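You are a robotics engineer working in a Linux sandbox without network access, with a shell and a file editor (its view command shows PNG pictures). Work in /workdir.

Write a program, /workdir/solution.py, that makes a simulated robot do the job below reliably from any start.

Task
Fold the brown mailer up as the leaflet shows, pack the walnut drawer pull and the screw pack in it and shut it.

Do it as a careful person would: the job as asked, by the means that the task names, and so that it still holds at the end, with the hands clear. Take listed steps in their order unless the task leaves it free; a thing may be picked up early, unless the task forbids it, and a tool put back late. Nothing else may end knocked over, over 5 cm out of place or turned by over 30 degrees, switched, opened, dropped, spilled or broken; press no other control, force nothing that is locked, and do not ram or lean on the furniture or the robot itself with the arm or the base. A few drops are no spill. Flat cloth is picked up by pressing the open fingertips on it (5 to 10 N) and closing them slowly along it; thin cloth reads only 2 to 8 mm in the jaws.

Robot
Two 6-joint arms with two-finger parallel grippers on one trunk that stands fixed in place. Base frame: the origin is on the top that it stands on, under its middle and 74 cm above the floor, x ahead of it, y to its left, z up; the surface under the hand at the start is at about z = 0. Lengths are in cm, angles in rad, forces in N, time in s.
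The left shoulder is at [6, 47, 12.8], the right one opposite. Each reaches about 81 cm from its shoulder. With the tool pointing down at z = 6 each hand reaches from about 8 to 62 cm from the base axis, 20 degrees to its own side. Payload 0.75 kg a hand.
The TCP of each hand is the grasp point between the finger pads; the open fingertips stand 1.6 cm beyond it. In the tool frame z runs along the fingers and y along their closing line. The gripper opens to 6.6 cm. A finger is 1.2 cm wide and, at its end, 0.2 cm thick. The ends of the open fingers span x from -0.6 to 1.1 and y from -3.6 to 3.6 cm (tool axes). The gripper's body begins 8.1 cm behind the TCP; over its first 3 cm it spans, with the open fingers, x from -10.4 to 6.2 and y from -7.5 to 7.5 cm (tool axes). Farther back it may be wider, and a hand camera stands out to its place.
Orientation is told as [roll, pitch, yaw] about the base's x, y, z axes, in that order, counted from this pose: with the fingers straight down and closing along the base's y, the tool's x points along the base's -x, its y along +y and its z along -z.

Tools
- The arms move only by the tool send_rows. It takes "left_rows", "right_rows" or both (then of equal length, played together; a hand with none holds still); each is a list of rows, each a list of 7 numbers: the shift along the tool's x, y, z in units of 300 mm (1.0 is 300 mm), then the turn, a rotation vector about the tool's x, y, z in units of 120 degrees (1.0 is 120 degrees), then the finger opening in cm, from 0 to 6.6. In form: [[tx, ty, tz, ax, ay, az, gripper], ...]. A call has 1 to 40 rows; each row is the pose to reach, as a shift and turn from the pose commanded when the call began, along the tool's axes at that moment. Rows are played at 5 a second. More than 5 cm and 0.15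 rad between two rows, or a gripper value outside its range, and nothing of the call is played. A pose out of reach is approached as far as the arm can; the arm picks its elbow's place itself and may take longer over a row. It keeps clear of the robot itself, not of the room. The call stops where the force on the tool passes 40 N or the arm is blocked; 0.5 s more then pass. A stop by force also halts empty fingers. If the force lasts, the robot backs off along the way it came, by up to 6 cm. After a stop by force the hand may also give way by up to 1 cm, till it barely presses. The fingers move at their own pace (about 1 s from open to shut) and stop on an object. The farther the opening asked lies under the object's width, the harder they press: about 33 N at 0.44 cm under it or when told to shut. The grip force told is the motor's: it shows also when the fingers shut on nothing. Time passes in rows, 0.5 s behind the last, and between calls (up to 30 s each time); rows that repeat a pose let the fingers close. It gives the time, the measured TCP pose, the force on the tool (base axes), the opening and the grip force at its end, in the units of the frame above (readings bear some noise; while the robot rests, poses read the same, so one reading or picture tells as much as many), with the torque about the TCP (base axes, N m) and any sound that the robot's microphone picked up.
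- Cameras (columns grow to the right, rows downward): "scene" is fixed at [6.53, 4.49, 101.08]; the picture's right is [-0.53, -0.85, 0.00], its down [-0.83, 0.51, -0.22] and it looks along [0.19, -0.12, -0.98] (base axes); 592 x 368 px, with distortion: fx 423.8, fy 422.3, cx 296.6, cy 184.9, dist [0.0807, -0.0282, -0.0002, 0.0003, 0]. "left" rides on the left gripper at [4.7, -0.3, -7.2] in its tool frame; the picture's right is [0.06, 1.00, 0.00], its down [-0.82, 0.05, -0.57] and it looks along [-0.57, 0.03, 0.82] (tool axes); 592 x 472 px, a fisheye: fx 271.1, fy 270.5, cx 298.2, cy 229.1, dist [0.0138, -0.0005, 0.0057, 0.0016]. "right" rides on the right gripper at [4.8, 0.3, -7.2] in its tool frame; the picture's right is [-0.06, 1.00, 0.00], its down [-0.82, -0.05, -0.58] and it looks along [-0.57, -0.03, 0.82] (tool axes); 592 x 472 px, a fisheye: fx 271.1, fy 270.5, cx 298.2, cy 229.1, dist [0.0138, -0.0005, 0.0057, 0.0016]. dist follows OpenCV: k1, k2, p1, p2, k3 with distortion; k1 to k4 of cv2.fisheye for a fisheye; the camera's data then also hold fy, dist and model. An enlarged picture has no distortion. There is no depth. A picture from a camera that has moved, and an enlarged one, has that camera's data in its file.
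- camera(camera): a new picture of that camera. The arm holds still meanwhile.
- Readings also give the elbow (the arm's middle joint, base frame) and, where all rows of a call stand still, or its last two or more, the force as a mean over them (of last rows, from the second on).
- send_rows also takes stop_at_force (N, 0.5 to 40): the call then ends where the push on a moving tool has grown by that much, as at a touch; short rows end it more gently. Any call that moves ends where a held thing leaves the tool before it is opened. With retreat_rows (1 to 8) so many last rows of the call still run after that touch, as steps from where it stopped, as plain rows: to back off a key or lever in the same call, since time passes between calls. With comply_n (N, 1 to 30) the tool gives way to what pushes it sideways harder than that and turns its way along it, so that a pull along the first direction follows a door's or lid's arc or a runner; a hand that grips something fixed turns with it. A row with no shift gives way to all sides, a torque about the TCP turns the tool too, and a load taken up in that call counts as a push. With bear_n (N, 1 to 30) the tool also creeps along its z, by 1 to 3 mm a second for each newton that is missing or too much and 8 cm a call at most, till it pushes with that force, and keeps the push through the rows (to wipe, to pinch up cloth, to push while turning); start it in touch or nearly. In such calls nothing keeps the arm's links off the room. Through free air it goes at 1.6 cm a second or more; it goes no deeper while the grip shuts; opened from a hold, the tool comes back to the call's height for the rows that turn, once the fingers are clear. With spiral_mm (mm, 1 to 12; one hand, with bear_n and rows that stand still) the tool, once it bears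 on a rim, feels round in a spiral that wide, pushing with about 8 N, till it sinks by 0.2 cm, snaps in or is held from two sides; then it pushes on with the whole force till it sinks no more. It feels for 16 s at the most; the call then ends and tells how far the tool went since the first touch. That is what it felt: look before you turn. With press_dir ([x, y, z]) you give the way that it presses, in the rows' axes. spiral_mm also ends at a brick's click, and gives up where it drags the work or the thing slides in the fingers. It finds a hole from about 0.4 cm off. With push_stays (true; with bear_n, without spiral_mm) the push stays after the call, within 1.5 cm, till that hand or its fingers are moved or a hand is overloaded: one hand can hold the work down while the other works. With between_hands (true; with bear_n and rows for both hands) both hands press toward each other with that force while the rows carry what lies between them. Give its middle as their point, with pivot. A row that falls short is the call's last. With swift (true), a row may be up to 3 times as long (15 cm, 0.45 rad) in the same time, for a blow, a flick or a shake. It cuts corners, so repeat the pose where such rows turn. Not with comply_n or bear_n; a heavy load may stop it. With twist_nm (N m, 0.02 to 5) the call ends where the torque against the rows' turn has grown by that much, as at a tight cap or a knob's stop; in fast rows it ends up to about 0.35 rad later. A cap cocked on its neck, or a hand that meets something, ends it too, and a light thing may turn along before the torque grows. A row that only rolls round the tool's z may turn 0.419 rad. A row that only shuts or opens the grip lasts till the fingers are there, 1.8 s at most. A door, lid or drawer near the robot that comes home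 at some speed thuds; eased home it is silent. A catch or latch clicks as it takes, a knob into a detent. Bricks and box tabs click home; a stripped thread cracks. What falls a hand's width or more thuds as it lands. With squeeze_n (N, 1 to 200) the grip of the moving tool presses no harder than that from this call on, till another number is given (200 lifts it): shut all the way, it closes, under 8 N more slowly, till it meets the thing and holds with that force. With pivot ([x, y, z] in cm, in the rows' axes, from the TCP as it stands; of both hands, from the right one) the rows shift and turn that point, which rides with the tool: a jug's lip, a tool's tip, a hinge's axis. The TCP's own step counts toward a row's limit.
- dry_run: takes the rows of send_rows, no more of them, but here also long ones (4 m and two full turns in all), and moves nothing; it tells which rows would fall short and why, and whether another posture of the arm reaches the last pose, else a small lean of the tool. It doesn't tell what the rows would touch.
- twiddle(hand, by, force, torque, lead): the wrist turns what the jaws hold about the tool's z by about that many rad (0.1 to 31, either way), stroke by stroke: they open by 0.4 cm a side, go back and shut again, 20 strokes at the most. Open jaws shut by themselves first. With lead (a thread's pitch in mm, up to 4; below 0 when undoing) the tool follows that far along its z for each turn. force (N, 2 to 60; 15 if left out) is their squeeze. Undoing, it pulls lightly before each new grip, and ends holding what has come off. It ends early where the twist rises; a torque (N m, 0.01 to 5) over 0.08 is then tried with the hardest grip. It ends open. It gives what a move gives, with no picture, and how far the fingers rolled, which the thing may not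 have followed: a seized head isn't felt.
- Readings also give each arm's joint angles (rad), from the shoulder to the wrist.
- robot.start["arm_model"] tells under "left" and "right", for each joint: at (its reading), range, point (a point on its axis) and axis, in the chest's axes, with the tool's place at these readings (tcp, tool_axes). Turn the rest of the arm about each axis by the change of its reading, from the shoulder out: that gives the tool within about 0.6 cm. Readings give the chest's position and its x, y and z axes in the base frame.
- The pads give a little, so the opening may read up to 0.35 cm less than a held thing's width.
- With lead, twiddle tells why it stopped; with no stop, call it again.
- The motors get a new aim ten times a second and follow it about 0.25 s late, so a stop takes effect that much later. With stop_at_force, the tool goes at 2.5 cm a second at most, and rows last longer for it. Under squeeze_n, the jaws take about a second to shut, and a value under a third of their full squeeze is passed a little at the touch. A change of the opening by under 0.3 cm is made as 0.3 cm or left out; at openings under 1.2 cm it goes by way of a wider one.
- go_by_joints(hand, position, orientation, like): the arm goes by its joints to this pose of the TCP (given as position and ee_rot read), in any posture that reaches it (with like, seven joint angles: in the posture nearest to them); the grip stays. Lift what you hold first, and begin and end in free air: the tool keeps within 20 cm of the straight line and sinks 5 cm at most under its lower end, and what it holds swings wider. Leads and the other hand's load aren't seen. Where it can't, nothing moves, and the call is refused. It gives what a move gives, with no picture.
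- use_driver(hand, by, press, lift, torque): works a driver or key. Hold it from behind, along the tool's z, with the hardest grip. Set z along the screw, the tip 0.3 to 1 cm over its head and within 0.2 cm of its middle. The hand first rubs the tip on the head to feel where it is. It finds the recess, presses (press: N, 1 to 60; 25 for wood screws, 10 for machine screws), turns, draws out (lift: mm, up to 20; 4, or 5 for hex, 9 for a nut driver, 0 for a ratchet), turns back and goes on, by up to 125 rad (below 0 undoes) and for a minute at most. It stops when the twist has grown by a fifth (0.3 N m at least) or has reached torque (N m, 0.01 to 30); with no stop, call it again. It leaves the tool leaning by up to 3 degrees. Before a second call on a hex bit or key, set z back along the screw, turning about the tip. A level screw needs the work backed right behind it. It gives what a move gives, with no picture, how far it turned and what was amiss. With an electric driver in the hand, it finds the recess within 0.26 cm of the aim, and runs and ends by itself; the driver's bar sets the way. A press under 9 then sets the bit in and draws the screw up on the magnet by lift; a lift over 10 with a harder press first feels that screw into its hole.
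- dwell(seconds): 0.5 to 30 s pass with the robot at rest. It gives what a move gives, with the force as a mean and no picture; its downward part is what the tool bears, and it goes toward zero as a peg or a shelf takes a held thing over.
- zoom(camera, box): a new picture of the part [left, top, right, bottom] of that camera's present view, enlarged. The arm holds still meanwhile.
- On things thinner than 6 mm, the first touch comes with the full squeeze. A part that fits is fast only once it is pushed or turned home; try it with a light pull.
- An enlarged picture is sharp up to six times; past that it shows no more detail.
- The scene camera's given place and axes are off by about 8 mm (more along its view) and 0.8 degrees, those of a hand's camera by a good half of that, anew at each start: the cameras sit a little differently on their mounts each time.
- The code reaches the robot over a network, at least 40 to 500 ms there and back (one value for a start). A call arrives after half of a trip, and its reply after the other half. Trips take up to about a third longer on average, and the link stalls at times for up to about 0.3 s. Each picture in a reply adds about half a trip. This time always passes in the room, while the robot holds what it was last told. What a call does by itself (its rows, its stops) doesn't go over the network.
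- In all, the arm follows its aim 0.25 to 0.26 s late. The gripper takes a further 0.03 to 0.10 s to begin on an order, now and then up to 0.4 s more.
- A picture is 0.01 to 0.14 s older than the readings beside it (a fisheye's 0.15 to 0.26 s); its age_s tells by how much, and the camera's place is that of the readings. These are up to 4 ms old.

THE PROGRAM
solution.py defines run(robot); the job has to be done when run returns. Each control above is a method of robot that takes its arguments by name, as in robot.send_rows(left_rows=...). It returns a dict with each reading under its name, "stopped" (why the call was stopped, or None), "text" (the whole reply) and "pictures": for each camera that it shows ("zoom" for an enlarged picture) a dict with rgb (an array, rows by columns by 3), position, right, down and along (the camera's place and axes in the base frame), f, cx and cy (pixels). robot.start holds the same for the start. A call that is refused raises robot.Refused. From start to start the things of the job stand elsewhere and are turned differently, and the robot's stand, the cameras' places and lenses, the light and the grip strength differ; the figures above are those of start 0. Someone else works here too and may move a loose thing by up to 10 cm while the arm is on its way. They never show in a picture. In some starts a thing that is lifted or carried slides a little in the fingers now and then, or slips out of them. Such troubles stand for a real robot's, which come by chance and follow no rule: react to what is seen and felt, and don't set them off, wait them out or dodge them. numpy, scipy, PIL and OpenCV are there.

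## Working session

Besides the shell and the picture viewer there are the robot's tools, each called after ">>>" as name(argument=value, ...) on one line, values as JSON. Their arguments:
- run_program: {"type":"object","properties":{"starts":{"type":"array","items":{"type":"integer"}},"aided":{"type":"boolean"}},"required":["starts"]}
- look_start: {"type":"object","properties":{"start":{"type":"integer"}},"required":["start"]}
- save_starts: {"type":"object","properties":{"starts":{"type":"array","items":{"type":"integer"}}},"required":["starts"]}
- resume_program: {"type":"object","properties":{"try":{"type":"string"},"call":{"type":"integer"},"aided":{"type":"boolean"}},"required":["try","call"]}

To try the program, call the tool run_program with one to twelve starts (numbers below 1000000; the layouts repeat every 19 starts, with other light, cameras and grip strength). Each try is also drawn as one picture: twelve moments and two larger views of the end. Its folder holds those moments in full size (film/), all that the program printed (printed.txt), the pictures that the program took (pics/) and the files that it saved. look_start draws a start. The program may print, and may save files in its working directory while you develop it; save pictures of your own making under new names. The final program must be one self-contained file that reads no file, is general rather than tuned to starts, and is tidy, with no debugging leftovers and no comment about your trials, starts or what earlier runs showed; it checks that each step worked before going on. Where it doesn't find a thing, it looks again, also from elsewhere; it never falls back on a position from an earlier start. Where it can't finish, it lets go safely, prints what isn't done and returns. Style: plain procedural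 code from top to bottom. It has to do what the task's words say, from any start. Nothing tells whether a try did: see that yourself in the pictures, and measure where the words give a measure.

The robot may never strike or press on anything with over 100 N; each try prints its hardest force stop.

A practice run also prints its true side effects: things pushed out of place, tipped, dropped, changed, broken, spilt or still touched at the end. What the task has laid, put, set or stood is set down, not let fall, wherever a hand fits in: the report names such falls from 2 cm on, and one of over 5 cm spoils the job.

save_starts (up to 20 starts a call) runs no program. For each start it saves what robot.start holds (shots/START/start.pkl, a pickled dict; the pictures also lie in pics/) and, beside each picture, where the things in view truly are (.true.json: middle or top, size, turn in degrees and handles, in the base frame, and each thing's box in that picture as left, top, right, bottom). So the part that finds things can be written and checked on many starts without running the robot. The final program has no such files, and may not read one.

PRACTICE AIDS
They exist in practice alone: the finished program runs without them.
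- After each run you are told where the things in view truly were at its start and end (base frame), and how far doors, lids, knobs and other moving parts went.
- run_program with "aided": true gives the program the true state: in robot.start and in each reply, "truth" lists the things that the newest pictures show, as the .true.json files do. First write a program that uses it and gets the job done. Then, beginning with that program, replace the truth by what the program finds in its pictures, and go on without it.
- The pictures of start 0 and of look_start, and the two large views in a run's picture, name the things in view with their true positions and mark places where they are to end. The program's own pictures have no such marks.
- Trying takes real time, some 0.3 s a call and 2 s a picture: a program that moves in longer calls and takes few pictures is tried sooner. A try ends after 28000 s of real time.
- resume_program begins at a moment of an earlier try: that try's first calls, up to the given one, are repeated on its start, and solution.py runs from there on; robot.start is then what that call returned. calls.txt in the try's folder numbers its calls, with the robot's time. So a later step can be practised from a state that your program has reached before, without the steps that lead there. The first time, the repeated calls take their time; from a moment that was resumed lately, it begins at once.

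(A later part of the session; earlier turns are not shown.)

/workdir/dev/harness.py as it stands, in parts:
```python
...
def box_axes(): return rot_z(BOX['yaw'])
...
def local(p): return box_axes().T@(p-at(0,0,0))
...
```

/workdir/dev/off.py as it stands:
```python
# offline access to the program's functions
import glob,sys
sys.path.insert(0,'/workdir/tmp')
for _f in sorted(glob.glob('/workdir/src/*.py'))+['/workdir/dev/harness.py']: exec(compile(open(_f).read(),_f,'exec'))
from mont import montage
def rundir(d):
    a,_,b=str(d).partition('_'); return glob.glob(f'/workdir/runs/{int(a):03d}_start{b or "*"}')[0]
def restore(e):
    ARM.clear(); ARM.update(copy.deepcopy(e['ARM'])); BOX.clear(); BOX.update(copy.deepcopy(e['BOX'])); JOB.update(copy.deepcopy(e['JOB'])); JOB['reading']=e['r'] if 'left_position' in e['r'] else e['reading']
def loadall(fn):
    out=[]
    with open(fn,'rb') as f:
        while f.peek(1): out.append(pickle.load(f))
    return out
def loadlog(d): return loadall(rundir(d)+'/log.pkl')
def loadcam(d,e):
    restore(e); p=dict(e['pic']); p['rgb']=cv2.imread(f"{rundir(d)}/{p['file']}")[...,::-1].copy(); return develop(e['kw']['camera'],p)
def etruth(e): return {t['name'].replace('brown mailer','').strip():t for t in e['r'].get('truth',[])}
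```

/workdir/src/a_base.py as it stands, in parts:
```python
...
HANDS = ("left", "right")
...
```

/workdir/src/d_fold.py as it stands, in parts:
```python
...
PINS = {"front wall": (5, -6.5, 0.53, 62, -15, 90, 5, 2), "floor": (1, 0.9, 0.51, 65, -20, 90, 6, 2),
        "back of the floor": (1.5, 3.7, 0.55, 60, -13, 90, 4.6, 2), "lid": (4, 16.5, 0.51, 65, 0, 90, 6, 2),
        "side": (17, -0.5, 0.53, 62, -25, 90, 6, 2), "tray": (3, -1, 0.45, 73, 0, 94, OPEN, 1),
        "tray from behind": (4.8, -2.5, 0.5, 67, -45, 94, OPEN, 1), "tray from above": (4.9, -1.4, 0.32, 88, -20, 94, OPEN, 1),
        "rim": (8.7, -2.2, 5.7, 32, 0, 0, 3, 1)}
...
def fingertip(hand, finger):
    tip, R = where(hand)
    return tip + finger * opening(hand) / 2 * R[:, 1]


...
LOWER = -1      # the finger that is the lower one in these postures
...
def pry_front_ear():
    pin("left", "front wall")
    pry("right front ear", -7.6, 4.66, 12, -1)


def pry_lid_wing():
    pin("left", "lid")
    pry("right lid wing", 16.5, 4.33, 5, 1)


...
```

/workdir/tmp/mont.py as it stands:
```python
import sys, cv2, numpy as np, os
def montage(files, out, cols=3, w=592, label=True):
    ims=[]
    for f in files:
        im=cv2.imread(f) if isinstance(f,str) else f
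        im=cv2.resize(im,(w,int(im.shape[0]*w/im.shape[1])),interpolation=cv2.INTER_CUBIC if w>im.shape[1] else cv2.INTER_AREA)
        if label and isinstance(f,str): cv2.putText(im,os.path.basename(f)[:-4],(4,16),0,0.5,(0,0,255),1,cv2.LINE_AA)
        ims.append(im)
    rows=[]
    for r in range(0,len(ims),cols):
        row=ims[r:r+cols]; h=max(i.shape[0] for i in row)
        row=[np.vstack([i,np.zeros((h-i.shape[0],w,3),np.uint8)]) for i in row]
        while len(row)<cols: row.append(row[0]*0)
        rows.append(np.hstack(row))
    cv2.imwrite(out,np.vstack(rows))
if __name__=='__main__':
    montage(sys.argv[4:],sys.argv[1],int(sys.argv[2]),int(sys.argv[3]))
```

```bash
cd /workdir; ./brief 53
```

```text
== runs/053_start19
[27 37s] spot pack right None [40.0, -21.4, 1.1] 174.0 0
  ! 245 heard: click
  ! 279 heard: click
[346 899s] spot pack scene [ 19.4  -1.3 108.4] [20.9, -0.9, 1.4] -88.0 0
  ! 351 stopped in row 6 (right hand): the held thing left the tool
[355 918s] spot pull scene None [24.9, -30.5, 1.1] -155.0 90
[373 964s] take Trouble('the walnut drawer pull cannot be picked up')
[373 964s] MARK fail: lbe=89 llw=103 low=90 lwt=92 l=-21 rbe=89 rfe=90 riw=101 rlw=103 row=90 rwt=78 tf=51 | 18.3,1.6,-88 | l[0 0 0] r[-1  1 -2]
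== runs/053_start22
  ! 275 heard: click
  ! 310 heard: click
[418 1018s] MARK 12 shut the lid: lbe=89 lfe=89 liw=86 llw=103 low=90 lwt=94 rbe=90 rfe=89 riw=99 rlw=103 row=90 rwt=80 | 17.2,1.9,-88 | l[-1 -1  0]g6.37 r[-1  0  1]
== runs/053_start23
  ! 247 heard: click
  ! 282 heard: click
[393 934s] MARK 12 shut the lid: lbe=89 lfe=89 liw=86 llw=103 low=90 lwt=93 l=88 rbe=89 riw=91 rlw=103 row=90 rwt=89 | 16.9,1.6,-93 | l[ 1 -1  1]g6.40 r[ 1  0 -1]
== runs/053_start24
[24 26s] spot pack scene [ 28.2 -25.2 185.3] [27.0, -25.2, 1.1] -168.0 0
[28 36s] spot pull scene [ 17.8 -27.9  57.4] [16.1, -28.4, 1.3] -128.0 0
  ! 182 stopped in row 27 (right hand): 40 N
  ! 290 heard: click
  ! 323 heard: click
[327 800s] see fold_side d[1 0 0] bw=90/89 fw=89/90 low=89/90? lwt=71/91 liw=119/88 BAD
[404 1023s] spot pull scene [ 20.1   1.6 -86.3] [18.5, 2.0, 1.6] -88.0 0
[430 1093s] MARK 12 shut the lid: lbe=89 lfe=89 liw=84 llw=103 low=90 lwt=95 l=88 rbe=89 riw=91 rlw=103 row=90 rwt=89 | 18.9,2.5,-89 | l[ 1 -1  1]g6.40 r[0 3 0]
== runs/053_start26
[171 417s] see fold_back_wall d[-1  0  0] bw=88/88 rbe=-12/-12 rlw=9/13 BAD
  ! 247 heard: click
  ! 282 heard: click
  ! 375 stopped in row 2 (right hand): 44 N
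[442 1247s]  Trouble('the lid does not stay shut')
[442 1247s] MARK fail: lbe=89 lfe=89 liw=86 llw=110 low=90 lwt=93 l=79 rbe=89 riw=96 rlw=103 row=90 rwt=83 | 16.0,2.2,-97 | l[1 0 1]g6.43 r[-2  0  0]
== runs/053_start29
  ! 245 heard: click
  ! 278 heard: click
[386 930s] MARK 12 shut the lid: lbe=89 lfe=89 liw=85 llw=103 low=90 lwt=94 l=88 rbe=89 rfe=89 riw=90 rlw=103 row=90 rwt=89 | 16.3,1.6,-93 | l[0 0 0] r[-1  1 -1]
== runs/053_start30
[27 33s] spot pack right [ 44.5 -31.2 -79.2] [42.6, -31.2, 1.1] 95.0 0
  ! 248 heard: click
  ! 281 heard: click
[390 959s] MARK 12 shut the lid: lbe=90 lfe=89 liw=84 llw=103 low=90 lwt=95 rbe=90 rfe=89 riw=100 rlw=103 row=90 rwt=78 | 17.5,1.2,-92 | l[1 1 1]g6.40 r[-2  0 -2]
== runs/053_start31
  ! 89 stopped in row 4 (right hand): 40 N
  ! 90 stopped in row 4 (right hand): 51 N
  ! 91 stopped in row 4 (right hand): 40 N
  ! 92 stopped in row 4 (right hand): 46 N
  ! 247 heard: click
  ! 279 heard: click
[318 795s] see fold_wings_and_flap d[-3  0  1] l=-28/-20 BAD rlw=6/11?
[330 846s] see fold_wings_and_flap d[-4  0  1] BAD rlw=104/103? l=-29/-21 BAD
[391 986s] MARK 12 shut the lid: lbe=90 lfe=89 liw=84 llw=103 low=90 lwt=95 l=89 rbe=89 riw=88 rlw=103 row=90 rwt=91 | 16.0,1.3,-96 | l[3 0 0]g6.39 r[ 1  0 -1]
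== runs/053_start35
  ! 117 stopped in row 2 (left hand): 40 N
  ! 254 heard: click
  ! 287 heard: click
[396 949s] MARK 12 shut the lid: lbe=89 lfe=89 liw=84 llw=103 low=90 lwt=95 l=88 rbe=90 rfe=90 riw=106 rlw=103 row=90 rwt=73 | 15.9,0.3,-93 | l[ 1 -1  1]g6.41 r[ 0  2 -2]
== runs/053_start37
[30 39s] spot pull scene None [31.0, -29.9, 1.3] -11.0 0
  ! 256 heard: click
  ! 289 heard: click
[396 1004s] MARK 12 shut the lid: lbe=90 lfe=89 liw=84 llw=103 low=90 lwt=95 l=88 rbe=89 riw=87 rlw=103 row=90 rwt=92 | 17.6,1.9,-95 | l[0 1 0] r[-1  0 -1]
```

```bash
cd /workdir && ./tr 53 19 326 373 | grep -v "^ *File\|^ *~\|Trace" | sed 's/| 1[0-9.,-]* |/|/' | cut -c1-130 | head -50; echo; ./tr 53 26 364 396 | cut -c1-140
```

```text
[327] pinch_wing: rlw=103 | l[-2 0 -2] r[-1 0 0]
[330] see fold_wings_and_flap d[-2 0 0] rlw=103/103? l=-24/-21
[330] MARK 9 wings and flap: bw=89 fw=90 lbe=89 lfe=89 liw=87 llw=103 low=90 lwt=92 l=-21 rfe=90 riw=101 row=90 rwt=78 | l[-2 0 -2
[331] unpin: tf=51 | l[1 0 -1] r[0 1 3]
[333] hover_over: | l[0 -1 -2] r[1 0 -1]
[334] spot pack right [37.1 -36.7 21.7] [37.8, -37.1, 1.1] -160.0 0
[335] take: | l[0 -1 -3] r[0 -1 -1]g3.50
[336] take: | l[0 -1 -3] r[0 0 -1]g3.50
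[337] stow: | l[0 -1 -3] r[0 -1 -1]g3.50
[339] see stow d[0 1 0]
[340] put: | l[0 -1 -3] r[1 0 0]g3.50
[341] put: | l[0 -1 -3] r[0 1 1]
[345] see lies_in_tray d[0 1 0]
[346] spot pack scene [19.4 -1.3 108.4] [20.9, -0.9, 1.4] -88.0 0
[346] MARK 10 the screw pack: lbe=89 lfe=89 liw=87 llw=103 low=90 lwt=92 l=-21 riw=101 rlw=103 row=90 rwt=78 tf=51 | l[0 -1 -3] r[
[347] hover_over: bw=89 fw=90 | l[0 -1 -3] r[0 1 1]g6.40
[348] spot pull right [31.1 -44.9 -0.3] [31.7, -45.0, 1.3] 180.0 0
[349] take: | l[0 -1 -3] r[0 0 0]g2.08
[350] take: | l[0 -1 -3] r[0 1 -1]g2.08
 ! 351 stopped in row 6 (right hand): the held thing left the tool
[351] stow: rbe=89 | l[0 0 0] r[0 0 0]
[353] see stow d[0 2 0]
[354] put: | l[0 0 0] r[0 0 -2]
[355] spot pull scene None [24.9, -30.5, 1.1] -155.0 90
[356] sightings: | l[0 0 0] r[-1 1 -1]
[357] spot pull right [24.4 -30.4 24.6] [24.9, -30.5, 1.1] -155.0 90
[358] hover_over: rfe=90 | l[0 0 0] r[0 1 -1]
[359] spot pull right [24.2 -30.3 24.3] [24.9, -30.5, 1.1] -155.0 90
[360] take: | l[0 0 0] r[0 -2 -2]g1.07
[361] take: | l[0 0 0] r[-1 -1 0]
[362] hover_over: | l[0 0 0] r[-1 -1 1]
[363] spot pull right [23.9 -29.5 26.9] [24.5, -29.6, 1.1] -156.0 90
[364] take: | l[0 0 0] r[1 -1 -3]g1.07
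[365] take: | l[0 0 0] r[-1 0 -1]
[366] hover_over: | l[0 0 0] r[-1 0 0]
[367] spot pull right [23.6 -28.9 25.2] [24.2, -29.0, 1.1] -153.0 90
[368] take: | l[0 0 0] r[1 -2 -2]g1.07
[369] take: | l[0 0 0] r[-1 0 -3]
[370] hover_over: | l[0 0 0] r[-1 0 -1]
[371] spot pull right [23.2 -28.1 26.1] [23.8, -28.3, 1.1] -155.0 90
[372] take: | l[0 0 0] r[1 0 -1]g1.07
[373] take: | l[0 0 0] r[-1 1 -2]
[373] take Trouble('the walnut drawer pull cannot be picked up')
[373] MARK fail: lbe=89 llw=103 low=90 lwt=92 l=-21 rbe=89 rfe=90 riw=101 rlw=103 row=90 rwt=78 tf=51 | l[0 0 0] r[-1 1 -2]

[364] spot pull scene [17.2 1.3 -89.3] [16.8, 1.3, 1.6] -89.0 0
[364] MARK 11 he drawer pull: lbe=89 lfe=89 liw=100 llw=103 low=90 lwt=79 l=-20 rbe=89 riw=100 rlw=103 row=90 rwt=78 tf=49 | 18.0,1.5,-90 | 
[367] see shut_lid d[-1 -1 0] l=-22/-20 tf=48/49
[370] pin: bw=89 fw=90 liw=85 lwt=95 rfe=89 | 18.0,1.5,-90 t2 | l[-2 -2 -5]g3.29 r[-3 1 2]
[371] lead_lid: | 18.0,4.0,-89 t18 | l[-15 -6 -23] r[0 0 -2]
[372] lead_lid: | 17.9,4.0,-90 t17 | l[-15 -6 -23] r[1 4 1]
[373] lead_lid: | 17.7,4.1,-91 t17 | l[-16 -7 -22]g2.84 r[1 11 8]
[374] lead_lid: rbe=91 rfe=91 | 17.3,4.2,-93 t9 | l[-17 -6 -22]g3.46 r[7 14 5]
 ! 375 stopped in row 2 (right hand): 44 N
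[375] lead_lid: liw=84 riw=98 rwt=81 | 17.6,4.3,-91 t6 | l[-17 -6 -22]g3.60 r[0 0 0]
[376] lead_lid: | 17.2,4.2,-94 t5 | l[-17 -6 -21]g3.64 r[10 22 5]
 ! 377 stopped in row 9 (left hand): the held thing left the tool
[378] unpin: liw=88 lwt=91 rbe=89 rfe=89 riw=96 rwt=84 | 17.0,1.6,-94 | l[-1 -1 -2] r[0 0 0]g4.63
[379] lead_lid: | 17.0,1.6,-94 | l[0 -1 -1] r[1 1 -2]g4.63
[382] lead_lid: | 16.9,1.5,-94 | l[1 1 3] r[5 2 -7]g4.62
[383] lead_lid: l=-19 | 16.8,1.5,-94 | l[1 1 4] r[0 2 -2]g4.63
[390] see shut_lid d[0 0 0] l=-21/-19 tf=54/49
[393] pin: liw=85 lwt=95 | 16.8,1.5,-94 t1 | l[-2 -2 -4]g3.19 r[0 0 3]
[394] lead_lid: l=24 tf=71 | 16.8,1.6,-95 | l[-3 -2 -4]g3.35 r[-1 2 1]
[395] lead_lid: tf=96 | 16.8,1.6,-94 | l[-3 -2 -4]g3.34 r[-1 2 4]
[396] lead_lid: l=40 tf=104 | 16.8,1.6,-94 | l[-3 -2 -4]g3.34 r[-2 -2 5]
```

```bash
cd /workdir && ./tr 53 31 80 98 | cut -c1-120; echo; ./tr 53 35 112 122| cut -c1-120; echo; ./tr 53 24 178 190 | cut -c1-120
```

```text
[80] survey [18. 0.3 -89.2] shift [0.22 -0.04 0. ] views 13
[80] MARK 3 r to its place: | 17.8,0.3,-90 | l[0 0 0] r[0 -1 0]
[82] pin: | 17.8,0.4,-90 | l[-1 1 -1] r[3 0 -2]
[84] see pin d[0 -1 1]
[87] pry: | 17.8,0.4,-90 | l[-1 1 -1] r[-1 -1 2]
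[88] pry: | 17.8,0.4,-90 | l[-1 1 -1] r[3 0 -1]
 ! 89 stopped in row 4 (right hand): 40 N
[89] pry: | 17.8,0.4,-90 | l[-1 1 -1] r[0 0 0]
 ! 90 stopped in row 4 (right hand): 51 N
[90] pry: | 17.8,0.4,-90 | l[-1 1 -1] r[0 0 0]
 ! 91 stopped in row 4 (right hand): 40 N
[91] pry: | 17.8,0.4,-90 | l[-2 1 -1] r[0 0 0]
 ! 92 stopped in row 4 (right hand): 46 N
[92] pry: | 17.8,0.4,-90 | l[-2 1 -1] r[0 0 0]
[93] pry: rfe=30 | 17.7,0.4,-91 | l[-2 0 0] r[4 -3 -6]
[94] pry: rfe=9 | 17.7,0.4,-91 | l[-2 0 0] r[-1 -1 0]

[114] overfold: fw=69 rfe=5 | 17.9,0.4,-88 | l[-1 2 0] r[0 -6 -3]
[115] overfold: fw=82 | 17.9,0.4,-88 | l[-1 2 0] r[-1 -9 -1]
[116] overfold: fw=107 | 17.9,0.4,-88 | l[-1 2 0] r[-3 -11 1]
 ! 117 stopped in row 2 (left hand): 40 N
[117] overfold: fw=115 rfe=3 | 17.9,0.4,-88 | l[-1 2 0] r[0 0 0]
[118] overfold: fw=61 | 17.9,0.4,-88 | l[-1 2 0] r[2 4 -1]

[178] see bring_back d[-1 -1 0]
[179] pin: | 17.8,1.4,-91 | l[-2 1 -2] r[2 1 2]
[181] see pin d[-1 -1 0]
 ! 182 stopped in row 27 (right hand): 40 N
[182] plough: rlw=2 | 18.8,2.0,-89 | l[-13 11 -2] r[0 0 0]
[183] unpin: rlw=7 | 18.8,2.0,-89 | l[1 -1 -2] r[0 0 0]
[184] pin: | 18.8,1.9,-89 | l[0 -4 0] r[0 0 0]
[186] raise_back_wall: bw=49 rlw=13 | 18.8,2.0,-89 | l[0 -4 -1] r[-1 0 -3]
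[189] see fold_back_wall d[0 -2 0] bw=49/49 rlw=15/13?
[190] unpin: | 18.8,2.0,-89 | l[0 -4 -2] r[1 0 -1]
```

```bash
cd /workdir && ./tr 53 24 100 178 | grep -v "unpin" | cut -c1-100 | awk 'NR%1==0' | tail -48; python3 - <<'E'
exec(open('/workdir/dev/off.py').read())
import collections
F=collections.defaultdict(list)
for s in (19,22,23,24,26,29,30,31,35,37):
    G=collections.defaultdict(list)
    for e in loadlog(f'53_{s}'):
        if 'left_ft_force' in e['r']:
            for h in HANDS:
                if e['ARM'][h]['busy'] in PINS and e['ARM'][h]['push'].any(): G[h[0]+' '+e['ARM'][h]['busy']].append(np.linalg.norm(e['r'][h+'_ft_force']))
            if s==31 and 86<=e['n']<=93: restore(e); print(e['n'],e['r']['right_ft_force'],local(fingertip('right',LOWER)))
    for k,v in G.items(): F[k].append(f"{v[0]:.0f}/{max(v):.0f}")
for k,v in F.items(): print(k,*v)
E
```

```text
[104] see raise_front_wall d[-1 -2 0] rfe=9/9
[106] pin: | 17.2,0.1,-90 | l[-1 2 -1] r[-1 -1 1]
[108] see pin d[-1 -1 0]
[111] plough: rfe=22 | 17.2,0.2,-90 | l[-2 2 -1] r[1 0 -1]
[113] raise_front_wall: fw=34 rfe=35 | 18.7,1.9,-98 | l[-10 13 -1] r[1 1 0]
[114] raise_front_wall: | 18.7,1.9,-98 | l[-10 13 -1] r[0 0 0]
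[115] flatten_ear: | 18.7,1.8,-98 | l[-10 13 -1] r[-1 -1 0]
[120] see fold_front_wall d[0 -1 0] fw=33/34 rfe=35/35
[124] flatten_ear: fw=26 rfe=10 | 18.6,1.8,-98 | l[-11 11 -1] r[0 0 -1]
[129] see fold_front_wall d[1 -1 0] fw=27/26 rfe=10/10
[131] pin: | 18.5,1.6,-98 | l[-1 0 -1] r[1 0 3]
[133] see pin d[0 -2 0]
[137] overfold: fw=65 rfe=16 | 18.7,2.3,-101 | l[-6 2 -1] r[6 -16 -11]
[138] overfold: fw=89 | 18.8,2.4,-101 | l[-7 3 -1] r[-1 -15 -2]
[139] overfold: fw=103 | 18.9,2.3,-100 | l[-6 4 -1] r[-3 -28 2]
[140] overfold: fw=136 lfe=-3 rfe=-2 | 19.2,2.1,-98 | l[-7 6 -1] r[-6 -21 2]
[141] overfold: fw=143 lfe=-17 rfe=-18 | 19.2,2.1,-98 | l[-7 6 -1] r[-8 -16 8]
[142] overfold: fw=147 lfe=-27 rfe=-28 | 19.2,2.1,-98 | l[-7 6 -1] r[-10 -9 12]
[144] overfold: fw=150 lfe=-40 rfe=-41 | 19.2,2.0,-98 | l[-7 6 -1] r[-8 -8 9]
[145] overfold: fw=89 lfe=-21 rfe=-11 | 19.2,2.0,-98 | l[-7 6 -1] r[1 0 0]
[150] see fold_front_wall d[-1 -1 0] fw=88/89 rfe=-11/-11
[150] MARK 4 the front wall: fw=89 lfe=-21 rfe=-11 | 19.2,2.0,-98 | l[-7 6 -1] r[0 -1 0]
[152] pin: | 19.1,2.0,-98 | l[-2 0 -2] r[0 -1 1]
[154] see pin d[-1 -1 0]
[155] pry: | 19.1,2.0,-98 | l[-2 0 -2] r[1 1 0]
[156] pry: | 19.1,2.0,-98 | l[-2 0 -2] r[1 0 0]
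[157] pry: | 19.1,2.0,-98 | l[-3 0 -2] r[1 0 0]
[158] pry: | 19.1,2.0,-98 | l[-3 0 -2] r[3 0 0]
[159] pry: rlw=27 | 19.1,2.3,-99 | l[-4 0 -2] r[3 -2 -8]
[160] pry: rlw=8 | 19.1,2.3,-99 | l[-4 0 -2] r[0 -1 0]
[163] see raise_back_wall d[-1 -1 0] rlw=7/8
[164] plough: rlw=2 | 20.3,3.3,-97 | l[-19 10 -3] r[19 16 -5]
[166] pin: | 20.1,5.6,-99 | l[0 -2 -1] r[0 0 -1]
[168] raise_back_wall: | 20.1,5.6,-99 | l[-1 -2 -1] r[0 -1 0]
[171] see fold_back_wall d[-1 -1 0] bw=0/0 rlw=7/8?
[173] slide_blank: | 17.8,1.4,-91 | l[-2 1 -1] r[1 1 0]
[178] see bring_back d[-1 -1 0]
86 [1.9, 0.7, 4.2] [10.65 -4.45 10.3 ]
87 [-1.4, -2.4, 9.9] [15.11 -7.74  0.19]
88 [-1.5, -14.4, 9.2] [14.66 -7.61  0.21]
89 [0.1, 1.6, 2.0] [14.27 -7.57  0.22]
90 [0.1, 1.3, 0.5] [14.2  -7.6   0.22]
91 [-1.3, 1.3, -0.9] [13.98 -7.6   0.2 ]
92 [-1.5, -16.5, 14.1] [13.8  -7.58  0.19]
93 [-0.2, -8.0, -4.6] [13.03 -7.89  2.59]
l front wall 19/24 21/23 19/22 21/26 20/23 21/23 20/22 26/27 17/22 22/25
l floor 19/22 23/24 17/23 21/30 23/23 19/25 20/24 25/26 19/25 23/24
l back of the floor 19/22 21/22 24/24 21/27 23/23 19/22 21/24 25/25 22/28 23/23
l lid 22/23 24/24 20/23 20/26 20/23 25/25 22/24 24/25 23/28 21/23
l tray 25/25 22/22 21/22 21/27 18/21 17/20 23/24 26/26 24/25 22/22
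l side 29/29 20/23 20/24 29/36 22/23 29/29 23/24 22/26 29/31 21/24
r side 22/24 26/27 25/27 16/21 26/26 17/22 25/26 23/24 20/23 21/23
l tray from behind 20/20 19/22 21/24 19/23 19/21 21/23 22/24 24/24 21/25 23/23
r tray from behind 21/22 23/24 25/26 25/25 22/24 24/25 24/26 22/25 24/25 24/24
l tray from above 18/20 21/22 25/25 25/25 21/23 22/22 23/24 19/23 24/25 21/22
l rim 22/25 19/25 20/21 20/30 22/22 20/25 22/23 20/21 19/22
```

```bash
cd /workdir && cat > tmp/pry.py <<'E'
exec(open('/workdir/dev/off.py').read())
for d in sorted(glob.glob(f'/workdir/runs/0{sys.argv[1]}_*')):
    k=d.split('/')[-1].replace('start',''); ns=[int(x) for x in re.findall(r'\[(\d+) \d+s\] pry:',open(d+'/trace.txt').read())]; L={e['n']:e for e in loadlog(k)}; out=''; last=0
    for n in ns:
        e=L[n]; restore(e); p=local(fingertip('right',LOWER)); F=box_axes().T@e['r']['right_ft_force']; edge=13.66 if p[1]<0 else 12.55
        if n>last+2: out+=f"\n{k} {'FL'[int(p[1]>0)]} z{p[2]:.2f} Fz{F[2]:.0f}:"; z0=p[2]
        elif p[2]<1: out+=f" {edge-p[0]:.1f},{100*(p[2]-z0):.0f},{F[0]:.0f}N"
        else: out+=' >'+str([round(t['now']) for m,t in etruth(e).items() if m==('right front ear' if p[1]<0 else 'right lid wing')])
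        last=n
    print(out[1:])
E
python3 tmp/pry.py 53
```

```text
053_19 F z0.23 Fz14: -0.9,2,6N -0.1,1,13N >[30] >[9]
053_19 L z0.16 Fz2: -0.7,11,4N -0.1,12,6N -0.1,8,13N >[32] >[11]
053_22 F z0.22 Fz13: -0.9,1,11N -0.3,-4,19N >[33] >[11]
053_22 L z0.23 Fz9: -0.5,14,5N -0.2,7,8N >[33] >[11]
053_23 F z0.26 Fz16: -1.0,-1,15N 0.0,-1,16N 0.0,-2,18N >[34] >[11]
053_23 L z0.21 Fz7: -0.7,5,4N -0.1,7,8N >[32] >[11]
053_24 F z0.34 Fz15: -0.8,-0,13N 0.1,8,5N 0.3,5,5N 0.3,-2,5N 0.4,0,5N 0.5,0,9N >[30] >[9]
053_24 L z0.05 Fz3: -0.7,11,4N -0.0,4,7N 0.0,3,10N >[27] >[8]
053_26 F z0.23 Fz14: -0.9,-0,7N -0.1,2,6N -0.1,-0,10N >[32] >[11]
053_26 L z0.14 Fz5: -0.7,8,4N -0.1,2,6N -0.1,-1,6N -0.0,-1,12N >[31] >[10]
053_29 F z0.21 Fz14: -0.8,13,4N -0.1,0,8N 0.0,-2,15N >[30] >[9]
053_29 L z-0.01 Fz4: -0.6,9,4N -0.2,-0,8N >[31] >[10]
053_30 F z0.29 Fz19: -0.7,4,4N -0.1,9,4N -0.0,1,9N >[32] >[10]
053_30 L z0.10 Fz6: -0.6,10,4N -0.1,-1,5N -0.1,-1,10N >[33] >[11]
053_31 F z0.19 Fz10: -1.0,2,14N -0.6,3,-2N -0.5,3,-1N -0.3,1,-1N -0.1,0,16N >[30] >[9]
053_31 L z0.19 Fz5: -0.7,9,4N -0.2,2,5N -0.1,-2,13N >[30] >[10]
053_35 F z0.16 Fz10: -0.8,2,4N -0.1,3,6N -0.1,2,15N >[34] >[11]
053_35 L z0.09 Fz6: -0.6,8,3N -0.1,7,6N -0.1,4,9N >[34] >[12]
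053_37 F z0.19 Fz13: -1.0,-1,10N 0.1,4,5N 0.2,-1,11N 0.2,-0,15N 0.2,-1,21N >[30] >[10]
053_37 L z0.09 Fz4: -0.7,12,4N 0.1,2,5N 0.1,1,8N >[30] >[10]
```

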